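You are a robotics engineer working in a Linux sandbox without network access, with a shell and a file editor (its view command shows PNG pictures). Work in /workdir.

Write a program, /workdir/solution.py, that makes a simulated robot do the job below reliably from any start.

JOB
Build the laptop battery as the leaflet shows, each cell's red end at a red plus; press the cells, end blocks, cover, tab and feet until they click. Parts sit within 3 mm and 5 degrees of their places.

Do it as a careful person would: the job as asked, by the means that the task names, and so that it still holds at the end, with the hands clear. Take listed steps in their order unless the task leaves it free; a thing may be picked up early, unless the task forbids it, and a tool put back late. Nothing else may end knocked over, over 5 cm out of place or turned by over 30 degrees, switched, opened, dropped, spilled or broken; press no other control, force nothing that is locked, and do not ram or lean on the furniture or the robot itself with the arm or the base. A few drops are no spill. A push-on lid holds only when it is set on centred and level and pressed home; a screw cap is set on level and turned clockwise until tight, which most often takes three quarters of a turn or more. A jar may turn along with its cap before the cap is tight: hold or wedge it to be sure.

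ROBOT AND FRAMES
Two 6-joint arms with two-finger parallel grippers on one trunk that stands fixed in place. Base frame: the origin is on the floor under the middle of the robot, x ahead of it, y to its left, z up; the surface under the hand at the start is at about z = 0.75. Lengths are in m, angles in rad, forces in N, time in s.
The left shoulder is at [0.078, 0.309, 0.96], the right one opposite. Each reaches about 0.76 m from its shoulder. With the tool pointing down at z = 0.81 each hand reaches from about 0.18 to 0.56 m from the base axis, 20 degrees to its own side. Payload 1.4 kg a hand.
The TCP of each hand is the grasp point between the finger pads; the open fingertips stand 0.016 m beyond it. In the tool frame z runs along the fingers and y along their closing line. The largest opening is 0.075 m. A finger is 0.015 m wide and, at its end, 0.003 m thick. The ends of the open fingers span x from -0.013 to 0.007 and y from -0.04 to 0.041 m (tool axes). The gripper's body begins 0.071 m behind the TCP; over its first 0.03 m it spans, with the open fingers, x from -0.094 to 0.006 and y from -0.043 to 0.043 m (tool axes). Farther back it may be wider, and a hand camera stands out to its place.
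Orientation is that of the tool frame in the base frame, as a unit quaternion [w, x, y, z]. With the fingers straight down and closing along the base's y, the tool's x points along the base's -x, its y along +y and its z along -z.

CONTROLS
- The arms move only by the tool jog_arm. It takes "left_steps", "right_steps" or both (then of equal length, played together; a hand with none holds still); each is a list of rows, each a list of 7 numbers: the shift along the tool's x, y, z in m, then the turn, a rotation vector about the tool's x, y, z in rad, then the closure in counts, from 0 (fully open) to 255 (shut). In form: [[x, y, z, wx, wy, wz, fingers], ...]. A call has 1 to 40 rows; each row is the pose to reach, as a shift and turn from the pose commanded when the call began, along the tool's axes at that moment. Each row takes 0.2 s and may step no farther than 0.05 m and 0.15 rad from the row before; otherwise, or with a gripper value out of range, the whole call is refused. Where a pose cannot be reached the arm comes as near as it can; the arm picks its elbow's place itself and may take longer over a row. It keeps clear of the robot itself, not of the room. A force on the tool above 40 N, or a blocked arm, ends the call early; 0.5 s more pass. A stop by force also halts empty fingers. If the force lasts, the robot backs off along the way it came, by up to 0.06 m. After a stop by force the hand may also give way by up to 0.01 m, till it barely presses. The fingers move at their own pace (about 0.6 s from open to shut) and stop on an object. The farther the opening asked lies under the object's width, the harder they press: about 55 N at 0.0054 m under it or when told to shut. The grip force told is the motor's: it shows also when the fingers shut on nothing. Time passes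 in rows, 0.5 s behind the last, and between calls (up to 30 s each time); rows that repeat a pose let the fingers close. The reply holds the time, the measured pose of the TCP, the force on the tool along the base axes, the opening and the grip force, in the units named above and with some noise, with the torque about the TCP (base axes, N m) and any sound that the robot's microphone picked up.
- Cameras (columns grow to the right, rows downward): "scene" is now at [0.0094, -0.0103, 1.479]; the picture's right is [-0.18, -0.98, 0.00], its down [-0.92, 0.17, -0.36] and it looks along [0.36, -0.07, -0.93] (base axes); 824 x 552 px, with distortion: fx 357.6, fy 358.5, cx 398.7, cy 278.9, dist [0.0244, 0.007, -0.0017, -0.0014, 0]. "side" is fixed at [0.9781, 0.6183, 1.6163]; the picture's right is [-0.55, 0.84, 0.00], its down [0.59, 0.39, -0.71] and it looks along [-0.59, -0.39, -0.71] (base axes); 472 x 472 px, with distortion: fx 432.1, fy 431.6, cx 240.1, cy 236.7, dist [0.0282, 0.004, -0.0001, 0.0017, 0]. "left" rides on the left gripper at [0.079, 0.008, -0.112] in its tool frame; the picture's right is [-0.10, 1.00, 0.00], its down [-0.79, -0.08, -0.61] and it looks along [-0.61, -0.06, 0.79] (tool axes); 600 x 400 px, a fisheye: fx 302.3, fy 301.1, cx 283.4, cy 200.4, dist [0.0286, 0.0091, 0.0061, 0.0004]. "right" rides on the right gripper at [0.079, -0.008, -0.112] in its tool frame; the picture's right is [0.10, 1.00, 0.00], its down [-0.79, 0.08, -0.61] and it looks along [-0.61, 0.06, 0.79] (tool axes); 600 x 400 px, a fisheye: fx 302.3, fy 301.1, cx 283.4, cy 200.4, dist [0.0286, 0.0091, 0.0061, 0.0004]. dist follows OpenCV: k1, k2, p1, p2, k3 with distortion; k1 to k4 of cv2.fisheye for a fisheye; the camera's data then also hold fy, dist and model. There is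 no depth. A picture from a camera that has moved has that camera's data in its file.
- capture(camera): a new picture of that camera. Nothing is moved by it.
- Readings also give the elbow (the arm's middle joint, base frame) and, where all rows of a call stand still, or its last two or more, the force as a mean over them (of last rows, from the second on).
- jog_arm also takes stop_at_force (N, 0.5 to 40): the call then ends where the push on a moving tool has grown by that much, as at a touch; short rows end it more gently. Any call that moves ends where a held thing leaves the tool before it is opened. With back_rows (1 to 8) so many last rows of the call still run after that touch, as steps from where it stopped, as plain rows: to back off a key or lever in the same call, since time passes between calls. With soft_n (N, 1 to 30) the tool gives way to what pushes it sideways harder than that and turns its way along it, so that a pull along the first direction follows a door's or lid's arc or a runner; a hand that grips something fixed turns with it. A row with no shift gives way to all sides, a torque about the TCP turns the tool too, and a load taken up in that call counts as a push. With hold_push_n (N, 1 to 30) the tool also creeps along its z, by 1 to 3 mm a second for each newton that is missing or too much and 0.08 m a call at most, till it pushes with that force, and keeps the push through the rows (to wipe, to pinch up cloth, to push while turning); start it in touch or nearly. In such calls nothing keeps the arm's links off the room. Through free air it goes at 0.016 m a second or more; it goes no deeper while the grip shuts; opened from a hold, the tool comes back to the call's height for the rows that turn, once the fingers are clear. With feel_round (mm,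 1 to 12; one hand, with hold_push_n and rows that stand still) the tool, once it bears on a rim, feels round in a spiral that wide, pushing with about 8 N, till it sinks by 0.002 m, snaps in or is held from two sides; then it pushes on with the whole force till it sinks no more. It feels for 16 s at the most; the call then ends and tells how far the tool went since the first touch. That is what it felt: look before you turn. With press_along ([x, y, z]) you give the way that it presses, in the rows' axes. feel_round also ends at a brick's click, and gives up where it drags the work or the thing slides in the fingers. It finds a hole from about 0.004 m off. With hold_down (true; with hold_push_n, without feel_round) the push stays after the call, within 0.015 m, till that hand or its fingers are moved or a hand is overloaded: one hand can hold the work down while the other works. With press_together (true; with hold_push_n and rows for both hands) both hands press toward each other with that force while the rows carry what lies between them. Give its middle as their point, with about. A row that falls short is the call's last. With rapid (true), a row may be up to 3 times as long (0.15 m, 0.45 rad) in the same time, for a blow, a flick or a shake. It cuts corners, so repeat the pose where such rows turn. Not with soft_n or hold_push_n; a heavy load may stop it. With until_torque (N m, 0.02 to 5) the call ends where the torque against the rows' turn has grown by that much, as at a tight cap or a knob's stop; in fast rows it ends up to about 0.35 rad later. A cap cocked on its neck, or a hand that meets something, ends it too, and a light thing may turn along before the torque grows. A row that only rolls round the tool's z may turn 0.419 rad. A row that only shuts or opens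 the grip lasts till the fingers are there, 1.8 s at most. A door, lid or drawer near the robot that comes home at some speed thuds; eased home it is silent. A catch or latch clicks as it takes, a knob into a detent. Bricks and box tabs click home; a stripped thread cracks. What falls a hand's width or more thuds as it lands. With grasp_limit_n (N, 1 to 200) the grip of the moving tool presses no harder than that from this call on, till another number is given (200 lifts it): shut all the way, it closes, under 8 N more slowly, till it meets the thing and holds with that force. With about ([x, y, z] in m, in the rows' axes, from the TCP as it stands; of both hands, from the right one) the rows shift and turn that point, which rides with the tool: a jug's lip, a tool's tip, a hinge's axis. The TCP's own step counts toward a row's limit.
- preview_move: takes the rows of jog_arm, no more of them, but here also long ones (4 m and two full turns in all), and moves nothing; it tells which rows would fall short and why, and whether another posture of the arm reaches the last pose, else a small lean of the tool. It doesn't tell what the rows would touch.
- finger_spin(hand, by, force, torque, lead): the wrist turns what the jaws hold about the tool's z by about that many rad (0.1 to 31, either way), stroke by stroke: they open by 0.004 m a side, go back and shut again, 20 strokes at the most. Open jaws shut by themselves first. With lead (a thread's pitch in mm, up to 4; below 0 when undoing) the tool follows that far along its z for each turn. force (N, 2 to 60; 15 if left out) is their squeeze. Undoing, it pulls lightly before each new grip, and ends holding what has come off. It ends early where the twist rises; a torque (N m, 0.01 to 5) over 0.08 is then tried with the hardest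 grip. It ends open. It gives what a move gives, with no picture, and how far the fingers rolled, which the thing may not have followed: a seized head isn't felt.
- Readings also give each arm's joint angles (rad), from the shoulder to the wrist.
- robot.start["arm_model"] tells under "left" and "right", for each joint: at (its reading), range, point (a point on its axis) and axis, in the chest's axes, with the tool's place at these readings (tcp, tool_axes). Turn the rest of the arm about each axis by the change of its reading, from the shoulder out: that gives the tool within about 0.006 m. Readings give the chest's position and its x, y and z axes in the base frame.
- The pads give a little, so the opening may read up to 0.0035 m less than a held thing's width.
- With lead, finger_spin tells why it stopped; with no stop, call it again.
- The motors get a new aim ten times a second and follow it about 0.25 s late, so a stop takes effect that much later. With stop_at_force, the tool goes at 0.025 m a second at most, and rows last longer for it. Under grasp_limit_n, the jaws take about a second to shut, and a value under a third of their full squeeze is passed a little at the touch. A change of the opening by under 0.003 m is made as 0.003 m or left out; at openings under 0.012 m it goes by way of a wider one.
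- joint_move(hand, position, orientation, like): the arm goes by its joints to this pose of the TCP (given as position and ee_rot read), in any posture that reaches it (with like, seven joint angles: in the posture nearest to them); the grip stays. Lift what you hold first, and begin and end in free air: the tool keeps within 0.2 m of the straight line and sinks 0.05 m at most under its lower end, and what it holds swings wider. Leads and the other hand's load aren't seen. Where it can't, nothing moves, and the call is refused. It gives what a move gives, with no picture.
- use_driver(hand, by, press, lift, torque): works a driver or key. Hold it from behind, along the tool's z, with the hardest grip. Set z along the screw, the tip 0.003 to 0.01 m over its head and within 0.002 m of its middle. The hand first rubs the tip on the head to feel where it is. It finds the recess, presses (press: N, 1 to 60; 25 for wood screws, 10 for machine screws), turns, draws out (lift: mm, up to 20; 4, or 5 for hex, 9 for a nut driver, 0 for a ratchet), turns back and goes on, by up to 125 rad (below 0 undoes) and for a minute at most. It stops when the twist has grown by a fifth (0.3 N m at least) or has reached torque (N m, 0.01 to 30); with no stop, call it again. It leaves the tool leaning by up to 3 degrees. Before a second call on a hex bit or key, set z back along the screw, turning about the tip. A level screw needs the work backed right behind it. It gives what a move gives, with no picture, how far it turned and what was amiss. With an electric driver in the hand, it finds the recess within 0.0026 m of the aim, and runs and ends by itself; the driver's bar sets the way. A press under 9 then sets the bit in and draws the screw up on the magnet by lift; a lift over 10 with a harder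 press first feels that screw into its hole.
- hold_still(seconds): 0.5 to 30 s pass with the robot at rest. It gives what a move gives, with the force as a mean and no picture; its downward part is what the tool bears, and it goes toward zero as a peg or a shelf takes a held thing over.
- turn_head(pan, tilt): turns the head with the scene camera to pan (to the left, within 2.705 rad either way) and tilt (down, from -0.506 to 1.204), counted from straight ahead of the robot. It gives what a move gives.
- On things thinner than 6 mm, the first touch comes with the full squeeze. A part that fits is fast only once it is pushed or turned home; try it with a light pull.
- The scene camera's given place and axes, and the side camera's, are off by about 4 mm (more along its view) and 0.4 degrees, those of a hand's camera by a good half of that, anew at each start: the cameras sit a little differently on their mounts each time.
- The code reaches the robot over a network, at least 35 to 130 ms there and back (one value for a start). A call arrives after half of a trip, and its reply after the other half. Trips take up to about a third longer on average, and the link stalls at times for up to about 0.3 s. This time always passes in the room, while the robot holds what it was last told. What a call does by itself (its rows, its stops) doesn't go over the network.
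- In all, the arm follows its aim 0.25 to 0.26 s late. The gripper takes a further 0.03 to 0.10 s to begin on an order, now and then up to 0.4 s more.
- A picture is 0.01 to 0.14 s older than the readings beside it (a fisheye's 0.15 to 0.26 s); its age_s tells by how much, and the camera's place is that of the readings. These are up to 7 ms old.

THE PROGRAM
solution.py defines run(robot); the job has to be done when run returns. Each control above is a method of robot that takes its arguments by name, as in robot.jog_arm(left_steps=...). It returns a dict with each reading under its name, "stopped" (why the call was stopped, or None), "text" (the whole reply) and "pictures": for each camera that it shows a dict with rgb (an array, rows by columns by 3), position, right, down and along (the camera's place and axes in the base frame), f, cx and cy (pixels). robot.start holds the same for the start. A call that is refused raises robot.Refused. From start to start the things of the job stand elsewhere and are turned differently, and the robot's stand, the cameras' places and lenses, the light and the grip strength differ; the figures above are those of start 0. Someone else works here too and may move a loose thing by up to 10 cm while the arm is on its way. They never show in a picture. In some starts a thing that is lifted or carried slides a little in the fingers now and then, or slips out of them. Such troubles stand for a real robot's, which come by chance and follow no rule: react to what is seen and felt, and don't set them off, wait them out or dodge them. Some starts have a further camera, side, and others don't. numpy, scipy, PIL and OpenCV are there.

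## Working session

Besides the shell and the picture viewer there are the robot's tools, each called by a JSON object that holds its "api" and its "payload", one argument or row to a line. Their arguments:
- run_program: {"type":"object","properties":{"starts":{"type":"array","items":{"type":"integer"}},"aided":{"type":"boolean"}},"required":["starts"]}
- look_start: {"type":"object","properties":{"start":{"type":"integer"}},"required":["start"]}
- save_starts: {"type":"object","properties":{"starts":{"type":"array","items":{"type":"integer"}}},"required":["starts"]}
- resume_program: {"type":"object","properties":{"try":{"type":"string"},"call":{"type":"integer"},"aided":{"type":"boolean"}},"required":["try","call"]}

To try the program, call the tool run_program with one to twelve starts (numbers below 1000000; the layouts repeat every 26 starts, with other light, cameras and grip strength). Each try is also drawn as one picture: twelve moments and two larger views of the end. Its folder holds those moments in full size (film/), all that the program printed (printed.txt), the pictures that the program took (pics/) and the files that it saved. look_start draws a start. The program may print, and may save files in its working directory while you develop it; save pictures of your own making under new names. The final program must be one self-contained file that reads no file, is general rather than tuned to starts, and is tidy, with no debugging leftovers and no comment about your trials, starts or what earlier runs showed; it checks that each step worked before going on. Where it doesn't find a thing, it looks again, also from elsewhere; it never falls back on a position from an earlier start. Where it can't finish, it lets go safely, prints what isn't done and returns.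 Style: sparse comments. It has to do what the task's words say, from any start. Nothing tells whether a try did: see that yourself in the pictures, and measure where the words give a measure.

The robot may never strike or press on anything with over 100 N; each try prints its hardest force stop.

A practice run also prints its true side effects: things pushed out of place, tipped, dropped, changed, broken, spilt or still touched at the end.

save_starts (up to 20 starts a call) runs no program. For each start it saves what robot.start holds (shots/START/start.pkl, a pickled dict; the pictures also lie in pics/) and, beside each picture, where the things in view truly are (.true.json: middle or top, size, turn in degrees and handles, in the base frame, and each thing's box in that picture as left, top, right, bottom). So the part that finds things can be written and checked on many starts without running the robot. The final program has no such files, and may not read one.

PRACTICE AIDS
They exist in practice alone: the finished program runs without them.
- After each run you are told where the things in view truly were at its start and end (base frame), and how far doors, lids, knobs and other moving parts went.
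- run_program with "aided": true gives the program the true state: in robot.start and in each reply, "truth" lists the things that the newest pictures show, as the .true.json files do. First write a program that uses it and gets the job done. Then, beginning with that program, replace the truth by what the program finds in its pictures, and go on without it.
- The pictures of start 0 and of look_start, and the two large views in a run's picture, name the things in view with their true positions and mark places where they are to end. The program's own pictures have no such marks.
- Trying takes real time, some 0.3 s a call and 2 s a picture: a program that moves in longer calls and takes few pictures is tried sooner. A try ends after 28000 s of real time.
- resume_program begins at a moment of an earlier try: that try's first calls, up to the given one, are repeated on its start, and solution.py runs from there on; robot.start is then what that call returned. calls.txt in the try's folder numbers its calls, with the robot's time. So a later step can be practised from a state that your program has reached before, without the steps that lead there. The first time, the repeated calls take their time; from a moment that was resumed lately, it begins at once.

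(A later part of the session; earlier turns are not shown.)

{"api": "run_program", "payload": {
  "starts": [100,101,102,103,104,105,106,107,108,109,110,111],
  "aided": true
}}

```text
start 100: the program ran to its end; ended at 26010 s after 15623 calls; force stops 0; side effects: none; picture: runs/044_start100/film.png
truly, at the start (base frame, m): red protection board middle [0.615, -0.104, 0.76], turned -100.0 degrees; yellow thermal cutout middle [0.381, -0.328, 0.769], turned -17.0 degrees; green round cell middle [0.518, 0.155, 0.769], turned -111.0 degrees; green round cell middle [0.474, 0.082, 0.769], turned 81.0 degrees; green round cell middle [0.546, 0.168, 0.769], turned 81.0 degrees; green round cell middle [0.531, 0.073, 0.769], turned -99.0 degrees; green round cell middle [0.603, 0.159, 0.769], turned -99.0 degrees; green round cell middle [0.588, 0.064, 0.769], turned -99.0 degrees; blue contact block middle [0.484, -0.48, 0.757], turned -83.0 degrees; white charge gauge middle [0.566, -0.438, 0.763], turned 86.0 degrees; black battery cover middle [0.445, -0.098, 0.768], turned -99.0 degrees; orange release tab middle [0.361, -0.263, 0.761], turned -145.0 degrees; grey battery foot middle [0.337, -0.457, 0.755], turned -166.0 degrees; grey battery foot middle [0.407, -0.468, 0.755], turned 71.0 degrees; battery mat board middle [0.502, -0.107, 0.758], turned -99.0 degrees; battery leaflet middle [0.633, 0.465, 0.883], turned -79.0 degrees
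truly, at the end (base frame, m): red protection board middle [0.502, -0.286, 0.769], turned 140.0 degrees; yellow thermal cutout middle [0.382, -0.329, 0.769], turned -17.0 degrees; green round cell middle [0.56, -0.116, 0.772], turned -100.0 degrees; green round cell middle [0.549, -0.184, 0.772], turned -100.0 degrees; green round cell middle [0.515, -0.178, 0.772], turned -100.0 degrees; green round cell middle [0.571, -0.047, 0.772], turned -98.0 degrees; green round cell middle [0.537, -0.042, 0.772], turned -100.0 degrees; green round cell middle [0.526, -0.11, 0.772], turned -100.0 degrees; blue contact block middle [0.525, -0.227, 0.772], turned 80.0 degrees; white charge gauge middle [0.561, 0.001, 0.773], turned 80.0 degrees; black battery cover middle [0.446, -0.098, 0.768], turned -99.0 degrees; orange release tab middle [0.355, -0.261, 0.755], turned -145.0 degrees; grey battery foot middle [0.337, -0.457, 0.755], turned -166.0 degrees; grey battery foot middle [0.407, -0.468, 0.755], turned 71.0 degrees; battery leaflet middle [0.633, 0.465, 0.883], turned -79.0 degrees
truly, parts that move: f five key slides from 0 (shut) to 2 (open) mm: -0 at the start, -0 to -0 on the way, -0 at the end; f four key slides from 0 (shut) to 2 (open) mm: -0 at the start, -0 to -0 on the way, -0 at the end; louder button slides from 0 (shut) to 1 (open) mm: -0 at the start, -0 to -0 on the way, -0 at the end; quieter button slides from 0 (shut) to 1 (open) mm: -0 at the start, -0 to -0 on the way, -0 at the end; fan wheel turns from 0 (shut) to 360 (open) degrees: -0 at the start, -0 to -0 on the way, -0 at the end; f one key slides from 0 (shut) to 2 (open) mm: -0 at the start, -0 to -0 on the way, -0 at the end; power button slides from 0 (shut) to 1 (open) mm: -0 at the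 start, -0 to -0 on the way, -0 at the end; f six key slides from 0 (shut) to 2 (open) mm: -0 at the start, -0 to -0 on the way, -0 at the end
Trouble: the right arm stopped short: stopped in row 1 (right hand): the held thing left the tool; the commanded pose is now the measured one
Trouble: the right arm did not arrive
Trouble: something is in the way of the right hand
Trouble: something is in the way of the right hand
Trouble: something is in the way of the right hand
Trouble: something is in the way of the right hand
Trouble: something is in the way of the right hand
Trouble: something is in the way of the right hand
Trouble: something is in the way of the right hand
Trouble: something is in the way of the right hand
Trouble: something is in the way of the right hand
Trouble: something is in the way of the right hand
Trouble: something is in the way of the right hand
Trouble: something is in the way of the right hand
Not done: board, cutout, cover, left foot, right foot, tab
calls 15623 sim s 26010 MB 253 real s 26317 cpu s 4379

start 101: the program ran to its end; ended at 1567 s after 798 calls; force stops 1, the hardest at 42 N; side effects: none; picture: runs/044_start101/film.png
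truly, at the start (base frame, m): red protection board middle [0.468, -0.092, 0.769], turned 18.0 degrees; yellow thermal cutout middle [0.492, -0.277, 0.759], turned 154.0 degrees; green round cell middle [0.442, 0.366, 0.769], turned -86.0 degrees; green round cell middle [0.411, 0.277, 0.769], turned -10.0 degrees; green round cell middle [0.5, 0.371, 0.769], turned 94.0 degrees; green round cell middle [0.507, 0.275, 0.769], turned -86.0 degrees; green round cell middle [0.557, 0.376, 0.769], turned -86.0 degrees; green round cell middle [0.565, 0.28, 0.769], turned -86.0 degrees; blue contact block middle [0.451, -0.227, 0.767], turned 107.0 degrees; white charge gauge middle [0.537, -0.263, 0.757], turned -8.0 degrees; black battery cover middle [0.464, 0.089, 0.768], turned -86.0 degrees; orange release tab middle [0.431, -0.148, 0.763], turned 45.0 degrees; grey battery foot middle [0.652, 0.009, 0.758], turned -54.0 degrees; grey battery foot middle [0.584, -0.282, 0.755], turned 83.0 degrees; battery leaflet middle [0.517, 0.688, 0.883], turned -67.0 degrees
truly, at the end (base frame, m): red protection board middle [0.559, 0.127, 0.772], turned -85.0 degrees; yellow thermal cutout middle [0.567, 0.029, 0.772], turned 94.0 degrees; green round cell middle [0.579, 0.098, 0.772], turned -85.0 degrees; green round cell middle [0.584, 0.029, 0.772], turned -87.0 degrees; green round cell middle [0.55, 0.027, 0.772], turned -85.0 degrees; green round cell middle [0.573, 0.167, 0.772], turned -85.0 degrees; green round cell middle [0.539, 0.164, 0.772], turned -85.0 degrees; green round cell middle [0.544, 0.095, 0.772], turned -86.0 degrees; blue contact block middle [0.57, -0.018, 0.773], turned 96.0 degrees; white charge gauge middle [0.552, 0.212, 0.773],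 turned 94.0 degrees; black battery cover middle [0.561, 0.097, 0.779], turned -86.0 degrees; orange release tab middle [0.43, -0.148, 0.762], turned 44.0 degrees; grey battery foot middle [0.672, 0.011, 0.758], turned 137.0 degrees; grey battery foot middle [0.555, 0.179, 0.79], turned 94.0 degrees; battery leaflet middle [0.517, 0.688, 0.883], turned -67.0 degrees
truly, parts that move: f five key slides from 0 (shut) to 2 (open) mm: -0 at the start, -0 to -0 on the way, -0 at the end; f four key slides from 0 (shut) to 2 (open) mm: -0 at the start, -0 to -0 on the way, -0 at the end; louder button slides from 0 (shut) to 1 (open) mm: -0 at the start, -0 to -0 on the way, -0 at the end; quieter button slides from 0 (shut) to 1 (open) mm: -0 at the start, -0 to -0 on the way, -0 at the end; fan wheel turns from 0 (shut) to 360 (open) degrees: -0 at the start, -0 to -0 on the way, -0 at the end; f one key slides from 0 (shut) to 2 (open) mm: -0 at the start, -0 to -0 on the way, -0 at the end; f two key slides from 0 (shut) to 2 (open) mm: -0 at the start, -0 to -0 on the way, -0 at the end; mute button slides from 0 (shut) to 1 (open) mm: -0 at the start, -0 to -0 on the way, -0 at the end
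Trouble: something is in the way of the right hand
Trouble: something is in the way of the right hand
Trouble: the grasp of the foot failed
Trouble: there is no way to grasp the foot
Trouble: there is no way to grasp the foot
Trouble: there is no way to grasp the foot
Trouble: there is no way to grasp the foot
Trouble: there is no way to grasp the foot
Trouble: there is no way to grasp the foot
Trouble: there is no way to grasp the foot
Trouble: there is no way to grasp the foot
Trouble: there is no way to grasp the foot
Trouble: no foot is to be seen
Trouble: no foot is to be seen
Not done: right foot, tab
calls 798 sim s 1567 MB 199 real s 1728 cpu s 292

start 102: the program ran to its end; ended at 815 s after 444 calls; force stops 1, the hardest at 40 N; side effects: none; picture: runs/044_start102/film.png
truly, at the start (base frame, m): red protection board middle [0.513, -0.213, 0.769], turned -90.0 degrees; yellow thermal cutout middle [0.363, -0.408, 0.759], turned -141.0 degrees; green round cell middle [0.355, 0.234, 0.769], turned -89.0 degrees; green round cell middle [0.357, 0.138, 0.769], turned 91.0 degrees; green round cell middle [0.413, 0.235, 0.769], turned 91.0 degrees; green round cell middle [0.415, 0.139, 0.769], turned -89.0 degrees; green round cell middle [0.507, 0.227, 0.769], turned -105.0 degrees; green round cell middle [0.473, 0.14, 0.769], turned -89.0 degrees; blue contact block middle [0.415, -0.315, 0.767], turned 75.0 degrees; white charge gauge middle [0.304, -0.173, 0.763], turned -39.0 degrees; black battery cover middle [0.361, -0.044, 0.768], turned -89.0 degrees; orange release tab middle [0.339, -0.262, 0.765], turned 145.0 degrees; grey battery foot middle [0.598, -0.406, 0.755], turned 127.0 degrees; grey battery foot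 middle [0.536, -0.033, 0.761], turned -92.0 degrees; battery mat board middle [0.419, -0.043, 0.758], turned -89.0 degrees; grey battery shell middle [0.459, -0.042, 0.768], turned -89.0 degrees
truly, at the end (base frame, m): red protection board middle [0.458, -0.012, 0.772], turned -89.0 degrees; yellow thermal cutout middle [0.46, -0.11, 0.772], turned -89.0 degrees; green round cell middle [0.44, 0.027, 0.772], turned -89.0 degrees; green round cell middle [0.443, -0.111, 0.772], turned -90.0 degrees; green round cell middle [0.441, -0.042, 0.772], turned -88.0 degrees; green round cell middle [0.475, 0.028, 0.772], turned -89.0 degrees; green round cell middle [0.477, -0.11, 0.772], turned -90.0 degrees; green round cell middle [0.476, -0.041, 0.772], turned -90.0 degrees; blue contact block middle [0.461, -0.157, 0.773], turned 90.0 degrees; white charge gauge middle [0.456, 0.074, 0.773], turned 92.0 degrees; black battery cover middle [0.459, -0.042, 0.779], turned -89.0 degrees; orange release tab middle [0.472, -0.041, 0.79], turned 92.0 degrees; grey battery foot middle [0.46, -0.124, 0.79], turned -89.0 degrees; grey battery foot middle [0.457, 0.04, 0.79], turned -88.0 degrees; battery leaflet middle [0.447, 0.543, 0.883], turned -69.0 degrees; top key middle [0.572, 0.319, 0.774], slid to -0.0 (shut 0.0, open 0.002)
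truly, parts that move: top key slides from 0 (shut) to 2 (open) mm: -0 at the start, -0 to -0 on the way, -0 at the end; pgup key slides from 0 (shut) to 2 (open) mm: -0 at the start, -0 to -0 on the way, -0 at the end; f five key slides from 0 (shut) to 2 (open) mm: -0 at the start, -0 to -0 on the way, -0 at the end; f four key slides from 0 (shut) to 2 (open) mm: -0 at the start, -0 to -0 on the way, -0 at the end; louder button slides from 0 (shut) to 1 (open) mm: -0 at the start, -0 to -0 on the way, -0 at the end; quieter button slides from 0 (shut) to 1 (open) mm: -0 at the start, -0 to -0 on the way, -0 at the end; f one key slides from 0 (shut) to 2 (open) mm: -0 at the start, -0 to -0 on the way, -0 at the end; f two key slides from 0 (shut) to 2 (open) mm: -0 at the start, -0 to -0 on the way, -0 at the end
Trouble: the left foot is not seated
The battery is built.
calls 444 sim s 815 MB 181 real s 1027 cpu s 106

start 103: the program ran to its end; ended at 789 s after 415 calls; force stops 1, the hardest at 40 N; side effects: none; picture: runs/044_start103/film.png
truly, at the start (base frame, m): red protection board middle [0.477, -0.183, 0.759], turned 80.0 degrees; yellow thermal cutout middle [0.24, -0.202, 0.769], turned -90.0 degrees; green round cell middle [0.379, 0.224, 0.769], turned -102.0 degrees; green round cell middle [0.359, 0.131, 0.769], turned 78.0 degrees; green round cell middle [0.436, 0.212, 0.769], turned 78.0 degrees; green round cell middle [0.415, 0.118, 0.769], turned -102.0 degrees; green round cell middle [0.492, 0.2, 0.769], turned -102.0 degrees; green round cell middle [0.472, 0.106, 0.769], turned -102.0 degrees; blue contact block middle [0.345, -0.24, 0.767], turned -30.0 degrees; white charge gauge middle [0.432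, -0.282, 0.767], turned -137.0 degrees; black battery cover middle [0.32, -0.047, 0.768], turned -102.0 degrees; orange release tab middle [0.246, -0.092, 0.757], turned -122.0 degrees; grey battery foot middle [0.255, -0.019, 0.755], turned 34.0 degrees; grey battery foot middle [0.225, -0.346, 0.765], turned -13.0 degrees; grey battery shell middle [0.416, -0.068, 0.768], turned -102.0 degrees; battery mat board middle [0.377, -0.06, 0.758], turned -102.0 degrees
truly, at the end (base frame, m): red protection board middle [0.422, -0.039, 0.772], turned 78.0 degrees; yellow thermal cutout middle [0.401, -0.134, 0.772], turned -102.0 degrees; green round cell middle [0.413, 0.003, 0.772], turned -102.0 degrees; green round cell middle [0.384, -0.132, 0.772], turned -103.0 degrees; green round cell middle [0.399, -0.065, 0.772], turned -102.0 degrees; green round cell middle [0.447, -0.004, 0.772], turned -102.0 degrees; green round cell middle [0.418, -0.139, 0.772], turned -103.0 degrees; green round cell middle [0.433, -0.072, 0.772], turned -102.0 degrees; blue contact block middle [0.391, -0.181, 0.773], turned 77.0 degrees; white charge gauge middle [0.44, 0.045, 0.773], turned -103.0 degrees; black battery cover middle [0.416, -0.068, 0.779], turned -102.0 degrees; orange release tab middle [0.428, -0.071, 0.79], turned 78.0 degrees; grey battery foot middle [0.433, 0.012, 0.79], turned 77.0 degrees; grey battery foot middle [0.398, -0.148, 0.79], turned 78.0 degrees; battery leaflet middle [0.54, 0.504, 0.883], turned -82.0 degrees; copper heat sink middle [0.529, -0.331, 0.766], turned -104.0 degrees
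truly, parts that move: power button slides from 0 (shut) to 1 (open) mm: -0 at the start, -0 to -0 on the way, -0 at the end; f five key slides from 0 (shut) to 2 (open) mm: -0 at the start, -0 to -0 on the way, -0 at the end; louder button slides from 0 (shut) to 1 (open) mm: -0 at the start, -0 to -0 on the way, -0 at the end; quieter button slides from 0 (shut) to 1 (open) mm: -0 at the start, -0 to -0 on the way, -0 at the end; fan wheel turns from 0 (shut) to 360 (open) degrees: -0 at the start, -0 to -0 on the way, -0 at the end; front left heat sink screw turns from 0 (shut) to 2320 (open) degrees: 0 at the start, 0 to 0 on the way, 0 at the end; front right heat sink screw turns from 0 (shut) to 2320 (open) degrees: 0 at the start, 0 to 0 on the way, 0 at the end; f one key slides from 0 (shut) to 2 (open) mm: -0 at the start, -0 to -0 on the way, -0 at the end
The battery is built.
calls 415 sim s 789 MB 176 real s 972 cpu s 85

start 104: the program ran to its end; ended at 818 s after 435 calls; force stops 0; side effects: none; picture: runs/044_start104/film.png
truly, at the start (base frame, m): red protection board middle [0.422, -0.228, 0.769], turned -153.0 degrees; yellow thermal cutout middle [0.471, -0.338, 0.754], turned 88.0 degrees; green round cell middle [0.431, 0.255, 0.769], turned -104.0 degrees; green round cell middle [0.408, 0.162, 0.769], turned 76.0 degrees; green round cell middle [0.488, 0.241, 0.769], turned 76.0 degrees; green round cell middle [0.464, 0.148, 0.769], turned -104.0 degrees; green round cell middle [0.544, 0.227, 0.769], turned -104.0 degrees; green round cell middle [0.52, 0.134, 0.769], turned -104.0 degrees; blue contact block middle [0.337, -0.332, 0.767], turned 153.0 degrees; white charge gauge middle [0.326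, -0.382, 0.757], turned -95.0 degrees; black battery cover middle [0.314, -0.025, 0.768], turned -103.0 degrees; orange release tab middle [0.241, -0.318, 0.763], turned 23.0 degrees; grey battery foot middle [0.523, -0.031, 0.765], turned -21.0 degrees; grey battery foot middle [0.297, -0.249, 0.765], turned -88.0 degrees; battery mat board middle [0.42, -0.029, 0.758], turned -104.0 degrees; grey battery shell middle [0.459, -0.038, 0.768], turned -104.0 degrees
truly, at the end (base frame, m): red protection board middle [0.466, -0.009, 0.772], turned -104.0 degrees; yellow thermal cutout middle [0.443, -0.104, 0.772], turned 76.0 degrees; green round cell middle [0.459, -0.109, 0.772], turned -105.0 degrees; green round cell middle [0.426, -0.101, 0.772], turned -104.0 degrees; green round cell middle [0.442, -0.034, 0.772], turned -104.0 degrees; green round cell middle [0.493, 0.025, 0.772], turned -103.0 degrees; green round cell middle [0.459, 0.033, 0.772], turned -104.0 degrees; green round cell middle [0.476, -0.042, 0.772], turned -104.0 degrees; blue contact block middle [0.431, -0.15, 0.773], turned -104.0 degrees; white charge gauge middle [0.487, 0.074, 0.773], turned 75.0 degrees; black battery cover middle [0.459, -0.038, 0.779], turned -104.0 degrees; orange release tab middle [0.472, -0.041, 0.79], turned 76.0 degrees; grey battery foot middle [0.439, -0.117, 0.79], turned -104.0 degrees; grey battery foot middle [0.479, 0.042, 0.79], turned -104.0 degrees; copper heat sink middle [0.563, -0.305, 0.766], turned -106.0 degrees; fan wheel middle [0.546, -0.354, 0.766], turned to -0.0 degrees (shut 0.0, open 360.0)
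truly, parts that move: fan wheel turns from 0 (shut) to 360 (open) degrees: -0 at the start, -0 to -0 on the way, -0 at the end; power button slides from 0 (shut) to 1 (open) mm: -0 at the start, -0 to -0 on the way, -0 at the end; f five key slides from 0 (shut) to 2 (open) mm: -0 at the start, -0 to -0 on the way, -0 at the end; louder button slides from 0 (shut) to 1 (open) mm: -0 at the start, -0 to -0 on the way, -0 at the end; quieter button slides from 0 (shut) to 1 (open) mm: -0 at the start, -0 to -0 on the way, -0 at the end; f one key slides from 0 (shut) to 2 (open) mm: -0 at the start, -0 to -0 on the way, -0 at the end; f two key slides from 0 (shut) to 2 (open) mm: -0 at the start, -0 to -0 on the way, -0 at the end; front right heat sink screw turns from 0 (shut) to 2320 (open) degrees: 0 at the start, 0 to 0 on the way, 0 at the end
The battery is built.
calls 435 sim s 818 MB 173 real s 1015 cpu s 85

start 105: the program ran to its end; ended at 726 s after 382 calls; force stops 0; side effects: none; picture: runs/044_start105/film.png
truly, at the start (base frame, m): red protection board middle [0.522, -0.286, 0.769], turned -8.0 degrees; yellow thermal cutout middle [0.352, -0.237, 0.769], turned 107.0 degrees; green round cell middle [0.374, 0.28, 0.769], turned -88.0 degrees; green round cell middle [0.343, 0.181, 0.769], turned 86.0 degrees; green round cell middle [0.432, 0.281, 0.769], turned 92.0 degrees; green round cell middle [0.434, 0.185, 0.769], turned -88.0 degrees; green round cell middle [0.49, 0.283, 0.769], turned -88.0 degrees; green round cell middle [0.515, 0.189, 0.771], turned 150.0 degrees; blue contact block middle [0.433, -0.308, 0.767], turned 14.0 degrees; white charge gauge middle [0.316, -0.034, 0.757], turned 172.0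 degrees; black battery cover middle [0.381, 0.002, 0.768], turned -88.0 degrees; orange release tab middle [0.471, -0.363, 0.755], turned 172.0 degrees; grey battery foot middle [0.313, 0.064, 0.755], turned 157.0 degrees; grey battery foot middle [0.439, -0.184, 0.765], turned -178.0 degrees; battery mat board middle [0.439, 0.004, 0.758], turned -88.0 degrees; grey battery shell middle [0.479, 0.005, 0.768], turned -88.0 degrees
truly, at the end (base frame, m): red protection board middle [0.478, 0.035, 0.772], turned 92.0 degrees; yellow thermal cutout middle [0.481, -0.064, 0.772], turned 92.0 degrees; green round cell middle [0.496, 0.005, 0.772], turned -88.0 degrees; green round cell middle [0.464, -0.065, 0.772], turned -88.0 degrees; green round cell middle [0.462, 0.004, 0.772], turned -88.0 degrees; green round cell middle [0.494, 0.074, 0.772], turned -89.0 degrees; green round cell middle [0.498, -0.064, 0.772], turned -89.0 degrees; green round cell middle [0.46, 0.073, 0.772], turned -89.0 degrees; blue contact block middle [0.483, -0.111, 0.773], turned 91.0 degrees; white charge gauge middle [0.476, 0.12, 0.773], turned 92.0 degrees; black battery cover middle [0.479, 0.005, 0.779], turned -89.0 degrees; orange release tab middle [0.492, 0.005, 0.79], turned 92.0 degrees; grey battery foot middle [0.477, 0.087, 0.79], turned -89.0 degrees; grey battery foot middle [0.481, -0.077, 0.79], turned 92.0 degrees; battery leaflet middle [0.462, 0.59, 0.883], turned -68.0 degrees; top key middle [0.588, 0.366, 0.774], slid to -0.0 (shut 0.0, open 0.002)
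truly, parts that move: top key slides from 0 (shut) to 2 (open) mm: -0 at the start, -0 to -0 on the way, -0 at the end; prt key slides from 0 (shut) to 2 (open) mm: -0 at the start, -0 to -0 on the way, -0 at the end; f five key slides from 0 (shut) to 2 (open) mm: -0 at the start, -0 to -0 on the way, -0 at the end; f four key slides from 0 (shut) to 2 (open) mm: -0 at the start, -0 to -0 on the way, -0 at the end; louder button slides from 0 (shut) to 1 (open) mm: -0 at the start, -0 to -0 on the way, -0 at the end; quieter button slides from 0 (shut) to 1 (open) mm: -0 at the start, -0 to -0 on the way, -0 at the end; f two key slides from 0 (shut) to 2 (open) mm: -0 at the start, -0 to -0 on the way, -0 at the end; f one key slides from 0 (shut) to 2 (open) mm: -0 at the start, -0 to -0 on the way, -0 at the end
The battery is built.
calls 382 sim s 726 MB 169 real s 902 cpu s 72

start 106: the program ran to its end; ended at 825 s after 451 calls; force stops 0; side effects: none; picture: runs/044_start106/film.png
truly, at the start (base frame, m): red protection board middle [0.461, -0.287, 0.766], turned 68.0 degrees; yellow thermal cutout middle [0.428, -0.191, 0.769], turned 147.0 degrees; green round cell middle [0.328, 0.338, 0.769], turned -89.0 degrees; green round cell middle [0.33, 0.242, 0.769], turned 91.0 degrees; green round cell middle [0.386, 0.339, 0.769], turned 91.0 degrees; green round cell middle [0.369, 0.245, 0.769], turned -83.0 degrees; green round cell middle [0.444, 0.341, 0.769], turned -89.0 degrees; green round cell middle [0.446, 0.245, 0.769], turned -89.0 degrees; blue contact block middle [0.512, -0.178, 0.764], turned 142.0 degrees; white charge gauge middle [0.345, -0.285, 0.76], turned 63.0 degrees; black battery cover middle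 [0.335, 0.06, 0.768], turned -89.0 degrees; orange release tab middle [0.266, 0.067, 0.757], turned 116.0 degrees; grey battery foot middle [0.306, -0.119, 0.765], turned -5.0 degrees; grey battery foot middle [0.377, -0.21, 0.765], turned -139.0 degrees; battery mat board middle [0.393, 0.061, 0.758], turned -89.0 degrees; grey battery shell middle [0.433, 0.062, 0.768], turned -89.0 degrees
truly, at the end (base frame, m): red protection board middle [0.433, 0.093, 0.772], turned 91.0 degrees; yellow thermal cutout middle [0.434, -0.006, 0.772], turned 91.0 degrees; green round cell middle [0.45, 0.063, 0.772], turned -88.0 degrees; green round cell middle [0.417, -0.007, 0.772], turned -89.0 degrees; green round cell middle [0.415, 0.062, 0.772], turned -89.0 degrees; green round cell middle [0.448, 0.132, 0.772], turned -89.0 degrees; green round cell middle [0.414, 0.131, 0.772], turned -89.0 degrees; green round cell middle [0.452, -0.006, 0.772], turned -88.0 degrees; blue contact block middle [0.435, -0.053, 0.773], turned 91.0 degrees; white charge gauge middle [0.43, 0.178, 0.773], turned -89.0 degrees; black battery cover middle [0.433, 0.063, 0.779], turned -89.0 degrees; orange release tab middle [0.446, 0.063, 0.79], turned -88.0 degrees; grey battery foot middle [0.431, 0.145, 0.79], turned 92.0 degrees; grey battery foot middle [0.434, -0.019, 0.79], turned -88.0 degrees; battery leaflet middle [0.418, 0.647, 0.883], turned -69.0 degrees; top key middle [0.543, 0.423, 0.774], slid to -0.0 (shut 0.0, open 0.002)
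truly, parts that move: top key slides from 0 (shut) to 2 (open) mm: -0 at the start, -0 to -0 on the way, -0 at the end; num key slides from 0 (shut) to 2 (open) mm: -0 at the start, -0 to -0 on the way, -0 at the end; scr key slides from 0 (shut) to 2 (open) mm: -0 at the start, -0 to -0 on the way, -0 at the end; f five key slides from 0 (shut) to 2 (open) mm: -0 at the start, -0 to -0 on the way, -0 at the end; f four key slides from 0 (shut) to 2 (open) mm: -0 at the start, -0 to -0 on the way, -0 at the end; louder button slides from 0 (shut) to 1 (open) mm: -0 at the start, -0 to -0 on the way, -0 at the end; quieter button slides from 0 (shut) to 1 (open) mm: -0 at the start, -0 to -0 on the way, -0 at the end; fan wheel turns from 0 (shut) to 360 (open) degrees: -0 at the start, -0 to -0 on the way, -0 at the end
The battery is built.
calls 451 sim s 825 MB 181 real s 1015 cpu s 94

start 107: the program ran to its end; ended at 845 s after 453 calls; force stops 0; side effects: none; picture: runs/044_start107/film.png
truly, at the start (base frame, m): red protection board middle [0.476, -0.202, 0.769], turned -86.0 degrees; yellow thermal cutout middle [0.361, -0.244, 0.759], turned -62.0 degrees; green round cell middle [0.343, 0.296, 0.769], turned -82.0 degrees; green round cell middle [0.356, 0.201, 0.769], turned 98.0 degrees; green round cell middle [0.4, 0.304, 0.769], turned 98.0 degrees; green round cell middle [0.414, 0.209, 0.769], turned -82.0 degrees; green round cell middle [0.458, 0.312, 0.769], turned -82.0 degrees; green round cell middle [0.493, 0.233, 0.769], turned 119.0 degrees; blue contact block middle [0.388, -0.354, 0.757], turned 178.0 degrees; white charge gauge middle [0.463, -0.319, 0.757], turned 176.0 degrees; black battery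 cover middle [0.356, 0.005, 0.768], turned 106.0 degrees; orange release tab middle [0.407, -0.158, 0.765], turned -77.0 degrees; grey battery foot middle [0.56, -0.033, 0.762], turned 99.0 degrees; grey battery foot middle [0.368, -0.167, 0.765], turned -87.0 degrees; battery mat board middle [0.439, 0.029, 0.758], turned -82.0 degrees; grey battery shell middle [0.479, 0.034, 0.768], turned -82.0 degrees
truly, at the end (base frame, m): red protection board middle [0.475, 0.064, 0.772], turned 98.0 degrees; yellow thermal cutout middle [0.488, -0.033, 0.772], turned -82.0 degrees; green round cell middle [0.496, 0.037, 0.772], turned -82.0 degrees; green round cell middle [0.461, 0.032, 0.772], turned -81.0 degrees; green round cell middle [0.452, 0.1, 0.772], turned -82.0 degrees; green round cell middle [0.486, 0.105, 0.772], turned -81.0 degrees; green round cell middle [0.505, -0.032, 0.772], turned -81.0 degrees; green round cell middle [0.471, -0.036, 0.772], turned -82.0 degrees; blue contact block middle [0.495, -0.08, 0.773], turned 97.0 degrees; white charge gauge middle [0.463, 0.149, 0.773], turned -82.0 degrees; black battery cover middle [0.479, 0.034, 0.779], turned -82.0 degrees; orange release tab middle [0.491, 0.036, 0.79], turned -84.0 degrees; grey battery foot middle [0.49, -0.047, 0.79], turned -83.0 degrees; grey battery foot middle [0.468, 0.116, 0.79], turned -83.0 degrees; battery leaflet middle [0.397, 0.614, 0.883], turned -62.0 degrees; top key middle [0.548, 0.406, 0.774], slid to -0.0 (shut 0.0, open 0.002)
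truly, parts that move: top key slides from 0 (shut) to 2 (open) mm: -0 at the start, -0 to -0 on the way, -0 at the end; prt key slides from 0 (shut) to 2 (open) mm: -0 at the start, -0 to -0 on the way, -0 at the end; scr key slides from 0 (shut) to 2 (open) mm: -0 at the start, -0 to -0 on the way, -0 at the end; f five key slides from 0 (shut) to 2 (open) mm: -0 at the start, -0 to -0 on the way, -0 at the end; f four key slides from 0 (shut) to 2 (open) mm: -0 at the start, -0 to -0 on the way, -0 at the end; louder button slides from 0 (shut) to 1 (open) mm: -0 at the start, -0 to -0 on the way, -0 at the end; quieter button slides from 0 (shut) to 1 (open) mm: -0 at the start, -0 to -0 on the way, -0 at the end; fan wheel turns from 0 (shut) to 360 (open) degrees: -0 at the start, -0 to -0 on the way, -0 at the end
Trouble: the left arm stopped short: stopped in row 4 (left hand): the held thing left the tool; the commanded pose is now the measured one
The battery is built.
calls 453 sim s 845 MB 183 real s 1067 cpu s 96

start 108: the program ran to its end; ended at 1301 s after 674 calls; force stops 0; side effects: none; picture: runs/044_start108/film.png
truly, at the start (base frame, m): red protection board middle [0.629, -0.16, 0.769], turned -89.0 degrees; yellow thermal cutout middle [0.578, -0.222, 0.769], turned -21.0 degrees; green round cell middle [0.396, 0.284, 0.769], turned -76.0 degrees; green round cell middle [0.418, 0.19, 0.769], turned 104.0 degrees; green round cell middle [0.452, 0.297, 0.769], turned 104.0 degrees; green round cell middle [0.475, 0.204, 0.769], turned -76.0 degrees; green round cell middle [0.54, 0.33, 0.769], turned -109.0 degrees; green round cell middle [0.531, 0.217, 0.769], turned -76.0 degrees; blue contact block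 middle [0.411, -0.064, 0.762], turned -104.0 degrees; white charge gauge middle [0.476, -0.178, 0.767], turned 107.0 degrees; black battery cover middle [0.461, 0.013, 0.768], turned -76.0 degrees; orange release tab middle [0.559, -0.338, 0.755], turned -18.0 degrees; grey battery foot middle [0.651, -0.004, 0.758], turned -80.0 degrees; grey battery foot middle [0.686, -0.316, 0.755], turned -133.0 degrees; battery leaflet middle [0.419, 0.605, 0.883], turned -56.0 degrees; top key middle [0.589, 0.413, 0.774], slid to -0.0 (shut 0.0, open 0.002)
truly, at the end (base frame, m): red protection board middle [0.549, 0.066, 0.772], turned -76.0 degrees; yellow thermal cutout middle [0.572, -0.03, 0.772], turned -77.0 degrees; green round cell middle [0.589, -0.026, 0.772], turned -77.0 degrees; green round cell middle [0.556, -0.034, 0.772], turned -77.0 degrees; green round cell middle [0.54, 0.033, 0.772], turned -76.0 degrees; green round cell middle [0.557, 0.108, 0.772], turned -77.0 degrees; green round cell middle [0.523, 0.1, 0.772], turned -76.0 degrees; green round cell middle [0.573, 0.041, 0.772], turned -78.0 degrees; blue contact block middle [0.583, -0.076, 0.773], turned -77.0 degrees; white charge gauge middle [0.529, 0.149, 0.773], turned 104.0 degrees; black battery cover middle [0.556, 0.037, 0.779], turned -77.0 degrees; orange release tab middle [0.569, 0.04, 0.79], turned -77.0 degrees; grey battery foot middle [0.537, 0.116, 0.79], turned -76.0 degrees; grey battery foot middle [0.575, -0.043, 0.79], turned -79.0 degrees; battery leaflet middle [0.419, 0.605, 0.883], turned -56.0 degrees; top key middle [0.589, 0.413, 0.774], slid to -0.0 (shut 0.0, open 0.002)
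truly, parts that move: top key slides from 0 (shut) to 2 (open) mm: -0 at the start, -0 to -0 on the way, -0 at the end; brk key slides from 0 (shut) to 2 (open) mm: -0 at the start, -0 to -0 on the way, -0 at the end; power button slides from 0 (shut) to 1 (open) mm: -0 at the start, -0 to -0 on the way, -0 at the end; f five key slides from 0 (shut) to 2 (open) mm: -0 at the start, -0 to -0 on the way, -0 at the end; louder button slides from 0 (shut) to 1 (open) mm: -0 at the start, -0 to -0 on the way, -0 at the end; quieter button slides from 0 (shut) to 1 (open) mm: -0 at the start, -0 to -0 on the way, -0 at the end; f two key slides from 0 (shut) to 2 (open) mm: -0 at the start, -0 to -0 on the way, -0 at the end; f one key slides from 0 (shut) to 2 (open) mm: -0 at the start, -0 to -0 on the way, -0 at the end
Trouble: the grasp of the block failed
Trouble: the grasp of the block failed
Trouble: something is in the way of the right hand
Trouble: something is in the way of the right hand
Trouble: something is in the way of the right hand
The battery is built.
calls 674 sim s 1301 MB 206 real s 1475 cpu s 159

start 109: the program ran to its end; ended at 891 s after 472 calls; force stops 0; side effects: none; picture: runs/044_start109/film.png
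truly, at the start (base frame, m): red protection board middle [0.478, -0.289, 0.769], turned -88.0 degrees; yellow thermal cutout middle [0.284, -0.037, 0.754], turned 44.0 degrees; green round cell middle [0.349, 0.225, 0.769], turned -90.0 degrees; green round cell middle [0.349, 0.129, 0.769], turned 90.0 degrees; green round cell middle [0.407, 0.224, 0.769], turned 90.0 degrees; green round cell middle [0.407, 0.128, 0.769], turned -90.0 degrees; green round cell middle [0.465, 0.224, 0.769], turned -90.0 degrees; green round cell middle [0.465, 0.128, 0.769], turned -90.0 degrees; blue contact block middle [0.301, -0.382, 0.765], turned 163.0 degrees; white charge gauge middle [0.405, -0.394, 0.757], turned -80.0 degrees; black battery cover middle [0.349, -0.053, 0.768], turned -90.0 degrees; orange release tab middle [0.336, -0.261, 0.765], turned -91.0 degrees; grey battery foot middle [0.502, -0.413, 0.755], turned 66.0 degrees; grey battery foot middle [0.289, -0.201, 0.755], turned 178.0 degrees; battery leaflet middle [0.447, 0.532, 0.883], turned -70.0 degrees; top key middle [0.567, 0.305, 0.774], slid to -0.0 (shut 0.0, open 0.002)
truly, at the end (base frame, m): red protection board middle [0.446, -0.023, 0.772], turned -90.0 degrees; yellow thermal cutout middle [0.446, -0.121, 0.772], turned -90.0 degrees; green round cell middle [0.463, -0.053, 0.772], turned -90.0 degrees; green round cell middle [0.429, -0.122, 0.772], turned -91.0 degrees; green round cell middle [0.429, -0.053, 0.772], turned -90.0 degrees; green round cell middle [0.464, 0.016, 0.772], turned -90.0 degrees; green round cell middle [0.429, 0.016, 0.772], turned -90.0 degrees; green round cell middle [0.463, -0.122, 0.772], turned -91.0 degrees; blue contact block middle [0.446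, -0.169, 0.773], turned -89.0 degrees; white charge gauge middle [0.446, 0.062, 0.773], turned 91.0 degrees; black battery cover middle [0.446, -0.053, 0.779], turned -90.0 degrees; orange release tab middle [0.459, -0.053, 0.79], turned -90.0 degrees; grey battery foot middle [0.446, 0.029, 0.79], turned 91.0 degrees; grey battery foot middle [0.446, -0.135, 0.79], turned -90.0 degrees; battery leaflet middle [0.447, 0.532, 0.883], turned -70.0 degrees; top key middle [0.567, 0.305, 0.774], slid to -0.0 (shut 0.0, open 0.002)
truly, parts that move: top key slides from 0 (shut) to 2 (open) mm: -0 at the start, -0 to -0 on the way, -0 at the end; pgup key slides from 0 (shut) to 2 (open) mm: -0 at the start, -0 to -0 on the way, -0 at the end; f five key slides from 0 (shut) to 2 (open) mm: -0 at the start, -0 to -0 on the way, -0 at the end; f four key slides from 0 (shut) to 2 (open) mm: -0 at the start, -0 to -0 on the way, -0 at the end; louder button slides from 0 (shut) to 1 (open) mm: -0 at the start, -0 to -0 on the way, -0 at the end; quieter button slides from 0 (shut) to 1 (open) mm: -0 at the start, -0 to -0 on the way, -0 at the end; fan wheel turns from 0 (shut) to 360 (open) degrees: -0 at the start, -0 to -0 on the way, -0 at the end; front right heat sink screw turns from 0 (shut) to 2320 (open) degrees: 0 at the start, 0 to 0 on the way, 0 at the end
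Trouble: something is in the way of the right hand
Trouble: the right foot is not seated
The battery is built.
calls 472 sim s 891 MB 189 real s 1082 cpu s 106

start 110: the program ran to its end; ended at 906 s after 454 calls; force stops 0; side effects: none; picture: runs/044_start110/film.png
truly, at the start (base frame, m): red protection board middle [0.65, -0.256, 0.769], turned -64.0 degrees; yellow thermal cutout middle [0.512, -0.189, 0.769], turned -125.0 degrees; green round cell middle [0.449, 0.261, 0.769], turned -85.0 degrees; green round cell middle [0.429, 0.151, 0.77], turned 24.0 degrees; green round cell middle [0.507, 0.266, 0.769], turned 95.0 degrees; green round cell middle [0.515, 0.171, 0.769], turned -85.0 degrees; green round cell middle [0.607, 0.339, 0.766], turned 159.0 degrees; green round cell middle [0.573, 0.176, 0.769], turned -85.0 degrees; blue contact block middle [0.469, -0.241, 0.767], turned -5.0 degrees; white charge gauge middle [0.492, -0.348, 0.763], turned -170.0 degrees; black battery cover middle [0.473, -0.016, 0.768], turned -85.0 degrees; orange release tab middle [0.452, -0.365, 0.755], turned 81.0 degrees; grey battery foot middle [0.588, -0.24, 0.765], turned -97.0 degrees; grey battery foot middle [0.458, -0.293, 0.765], turned -83.0 degrees; battery leaflet middle [0.52, 0.576, 0.883], turned -65.0 degrees; top key middle [0.659, 0.36, 0.774], slid to -0.0 (shut 0.0, open 0.002)
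truly, at the end (base frame, m): red protection board middle [0.569, 0.024, 0.772], turned 95.0 degrees; yellow thermal cutout middle [0.578, -0.074, 0.772], turned -85.0 degrees; green round cell middle [0.583, 0.064, 0.772], turned -86.0 degrees; green round cell middle [0.548, 0.061, 0.772], turned -86.0 degrees; green round cell middle [0.554, -0.008, 0.772], turned -85.0 degrees; green round cell middle [0.595, -0.074, 0.772], turned -86.0 degrees; green round cell middle [0.56, -0.077, 0.772], turned -86.0 degrees; green round cell middle [0.589, -0.005, 0.772], turned -85.0 degrees; blue contact block middle [0.582, -0.122, 0.773], turned -85.0 degrees; white charge gauge middle [0.562, 0.108, 0.773], turned -84.0 degrees; black battery cover middle [0.572, -0.007, 0.779], turned -85.0 degrees; orange release tab middle [0.585, -0.005, 0.79], turned 94.0 degrees; grey battery foot middle [0.564, 0.075, 0.79], turned -86.0 degrees; grey battery foot middle [0.579, -0.088, 0.79], turned -87.0 degrees; battery leaflet middle [0.52, 0.576, 0.883], turned -65.0 degrees
truly, parts that move: top key slides from 0 (shut) to 2 (open) mm: -0 at the start, -0 to -0 on the way, -0 at the end; brk key slides from 0 (shut) to 2 (open) mm: -0 at the start, -0 to -0 on the way, -0 at the end; f five key slides from 0 (shut) to 2 (open) mm: -0 at the start, -0 to -0 on the way, -0 at the end; f four key slides from 0 (shut) to 2 (open) mm: -0 at the start, -0 to -0 on the way, -0 at the end; louder button slides from 0 (shut) to 1 (open) mm: -0 at the start, -0 to -0 on the way, -0 at the end; quieter button slides from 0 (shut) to 1 (open) mm: -0 at the start, -0 to -0 on the way, -0 at the end; fan wheel turns from 0 (shut) to 360 (open) degrees: -0 at the start, -0 to -0 on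 the way, -0 at the end; front right heat sink screw turns from 0 (shut) to 2320 (open) degrees: 0 at the start, 0 to 0 on the way, 0 at the end
Trouble: the cell is not under the fingers
The battery is built.
calls 454 sim s 906 MB 177 real s 1055 cpu s 94

start 111: the program ran to its end; ended at 746 s after 395 calls; force stops 0; side effects: none; picture: runs/044_start111/film.png
truly, at the start (base frame, m): red protection board middle [0.419, -0.426, 0.759], turned 10.0 degrees; yellow thermal cutout middle [0.493, -0.105, 0.765], turned -157.0 degrees; green round cell middle [0.345, 0.212, 0.769], turned -95.0 degrees; green round cell middle [0.337, 0.116, 0.769], turned 85.0 degrees; green round cell middle [0.403, 0.207, 0.769], turned 85.0 degrees; green round cell middle [0.395, 0.112, 0.769], turned -95.0 degrees; green round cell middle [0.495, 0.187, 0.769], turned 81.0 degrees; green round cell middle [0.453, 0.107, 0.769], turned -95.0 degrees; blue contact block middle [0.292, -0.406, 0.757], turned 22.0 degrees; white charge gauge middle [0.252, -0.192, 0.757], turned -13.0 degrees; black battery cover middle [0.322, -0.065, 0.768], turned -95.0 degrees; orange release tab middle [0.275, -0.274, 0.765], turned -66.0 degrees; grey battery foot middle [0.266, -0.347, 0.765], turned 95.0 degrees; grey battery foot middle [0.494, -0.158, 0.755], turned 12.0 degrees; battery mat board middle [0.38, -0.07, 0.758], turned -95.0 degrees; grey battery shell middle [0.42, -0.073, 0.768], turned -95.0 degrees
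truly, at the end (base frame, m): red protection board middle [0.422, -0.042, 0.772], turned 85.0 degrees; yellow thermal cutout middle [0.414, -0.141, 0.772], turned -95.0 degrees; green round cell middle [0.408, -0.003, 0.772], turned -96.0 degrees; green round cell middle [0.431, -0.143, 0.772], turned -94.0 degrees; green round cell middle [0.397, -0.14, 0.772], turned -95.0 degrees; green round cell middle [0.442, -0.006, 0.772], turned -94.0 degrees; green round cell middle [0.402, -0.071, 0.772], turned -95.0 degrees; green round cell middle [0.437, -0.074, 0.772], turned -95.0 degrees; blue contact block middle [0.41, -0.188, 0.773], turned 84.0 degrees; white charge gauge middle [0.429, 0.042, 0.773], turned -94.0 degrees; black battery cover middle [0.42, -0.073, 0.779], turned -95.0 degrees; orange release tab middle [0.432, -0.074, 0.79], turned -95.0 degrees; grey battery foot middle [0.426, 0.009, 0.79], turned -96.0 degrees; grey battery foot middle [0.413, -0.155, 0.79], turned 87.0 degrees; battery leaflet middle [0.468, 0.51, 0.883], turned -75.0 degrees; copper heat sink middle [0.566, -0.319, 0.766], turned -97.0 degrees
truly, parts that move: top key slides from 0 (shut) to 2 (open) mm: -0 at the start, -0 to -0 on the way, -0 at the end; f five key slides from 0 (shut) to 2 (open) mm: -0 at the start, -0 to -0 on the way, -0 at the end; f six key slides from 0 (shut) to 2 (open) mm: -0 at the start, -0 to -0 on the way, -0 at the end; f four key slides from 0 (shut) to 2 (open) mm: -0 at the start, -0 to -0 on the way, -0 at the end; louder button slides from 0 (shut) to 1 (open) mm: -0 at the start, -0 to -0 on the way, -0 at the end; quieter button slides from 0 (shut) to 1 (open) mm: -0 at the start, -0 to -0 on the way, -0 at the end; f two key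 slides from 0 (shut) to 2 (open) mm: -0 at the start, -0 to -0 on the way, -0 at the end; f one key slides from 0 (shut) to 2 (open) mm: -0 at the start, -0 to -0 on the way, -0 at the end
The battery is built.
calls 395 sim s 746 MB 170 real s 949 cpu s 79
```

```bash
cd /workdir && cp solution.py tmp/sol044.py && ls runs/044_start100 | head; ls runs/044_start100/pics | wc -l; wc runs/044_start100/*.txt; df -h . | tail -1; cat dev/d.sh
```

```text
calls.txt
dbg.txt
film
film.png
log.pkl
pics
printed.txt
solution.py
vposes.pkl
7728
  15623   62492  357421 runs/044_start100/calls.txt
  14139  172658  971582 runs/044_start100/dbg.txt
     16     176     906 runs/044_start100/printed.txt
  29778  235326 1329909 total
/dev/vda        252G   17G   65G  21% /
#!/bin/bash
# d.sh run start from to [exclude-regex]
awk -v a=$3 -v b=$4 '$1>=a && $1<=b' /workdir/runs/$(printf %03d $1)_start$2/dbg.txt | grep -Ev "${5:-^$}" | sed 's/-0\.0/0/g; s/\.0\b//g' | cut -c1-150
```

```bash
cd /workdir && grep -n "=====\|TROUBLE" runs/044_start100/dbg.txt | cut -c1-150 | head -40
```

```text
27:21 ===== gauge 
97:67 ===== contact block 
123:94 ===== cell 1 
149:120 ===== cell 2 
175:153 ===== cell 3 
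215:202 ===== cell 4 
240:228 ===== cell 5 
265:254 ===== cell 6 
305:302 ===== board 
320:317 TROUBLE the right arm stopped short: stopped in row 1 (right hand): the held thing left the tool; the commanded pose is now the measured one 
13812:15273 TROUBLE the right arm did not arrive 
13838:15299 TROUBLE something is in the way of the right hand 
13903:15374 TROUBLE something is in the way of the right hand 
13926:15398 TROUBLE something is in the way of the right hand 
13951:15424 TROUBLE something is in the way of the right hand 
13974:15448 TROUBLE something is in the way of the right hand 
13997:15472 TROUBLE something is in the way of the right hand 
14022:15498 TROUBLE something is in the way of the right hand 
14045:15522 TROUBLE something is in the way of the right hand 
14068:15546 TROUBLE something is in the way of the right hand 
14093:15572 TROUBLE something is in the way of the right hand 
14116:15596 TROUBLE something is in the way of the right hand 
14139:15620 TROUBLE something is in the way of the right hand 
```

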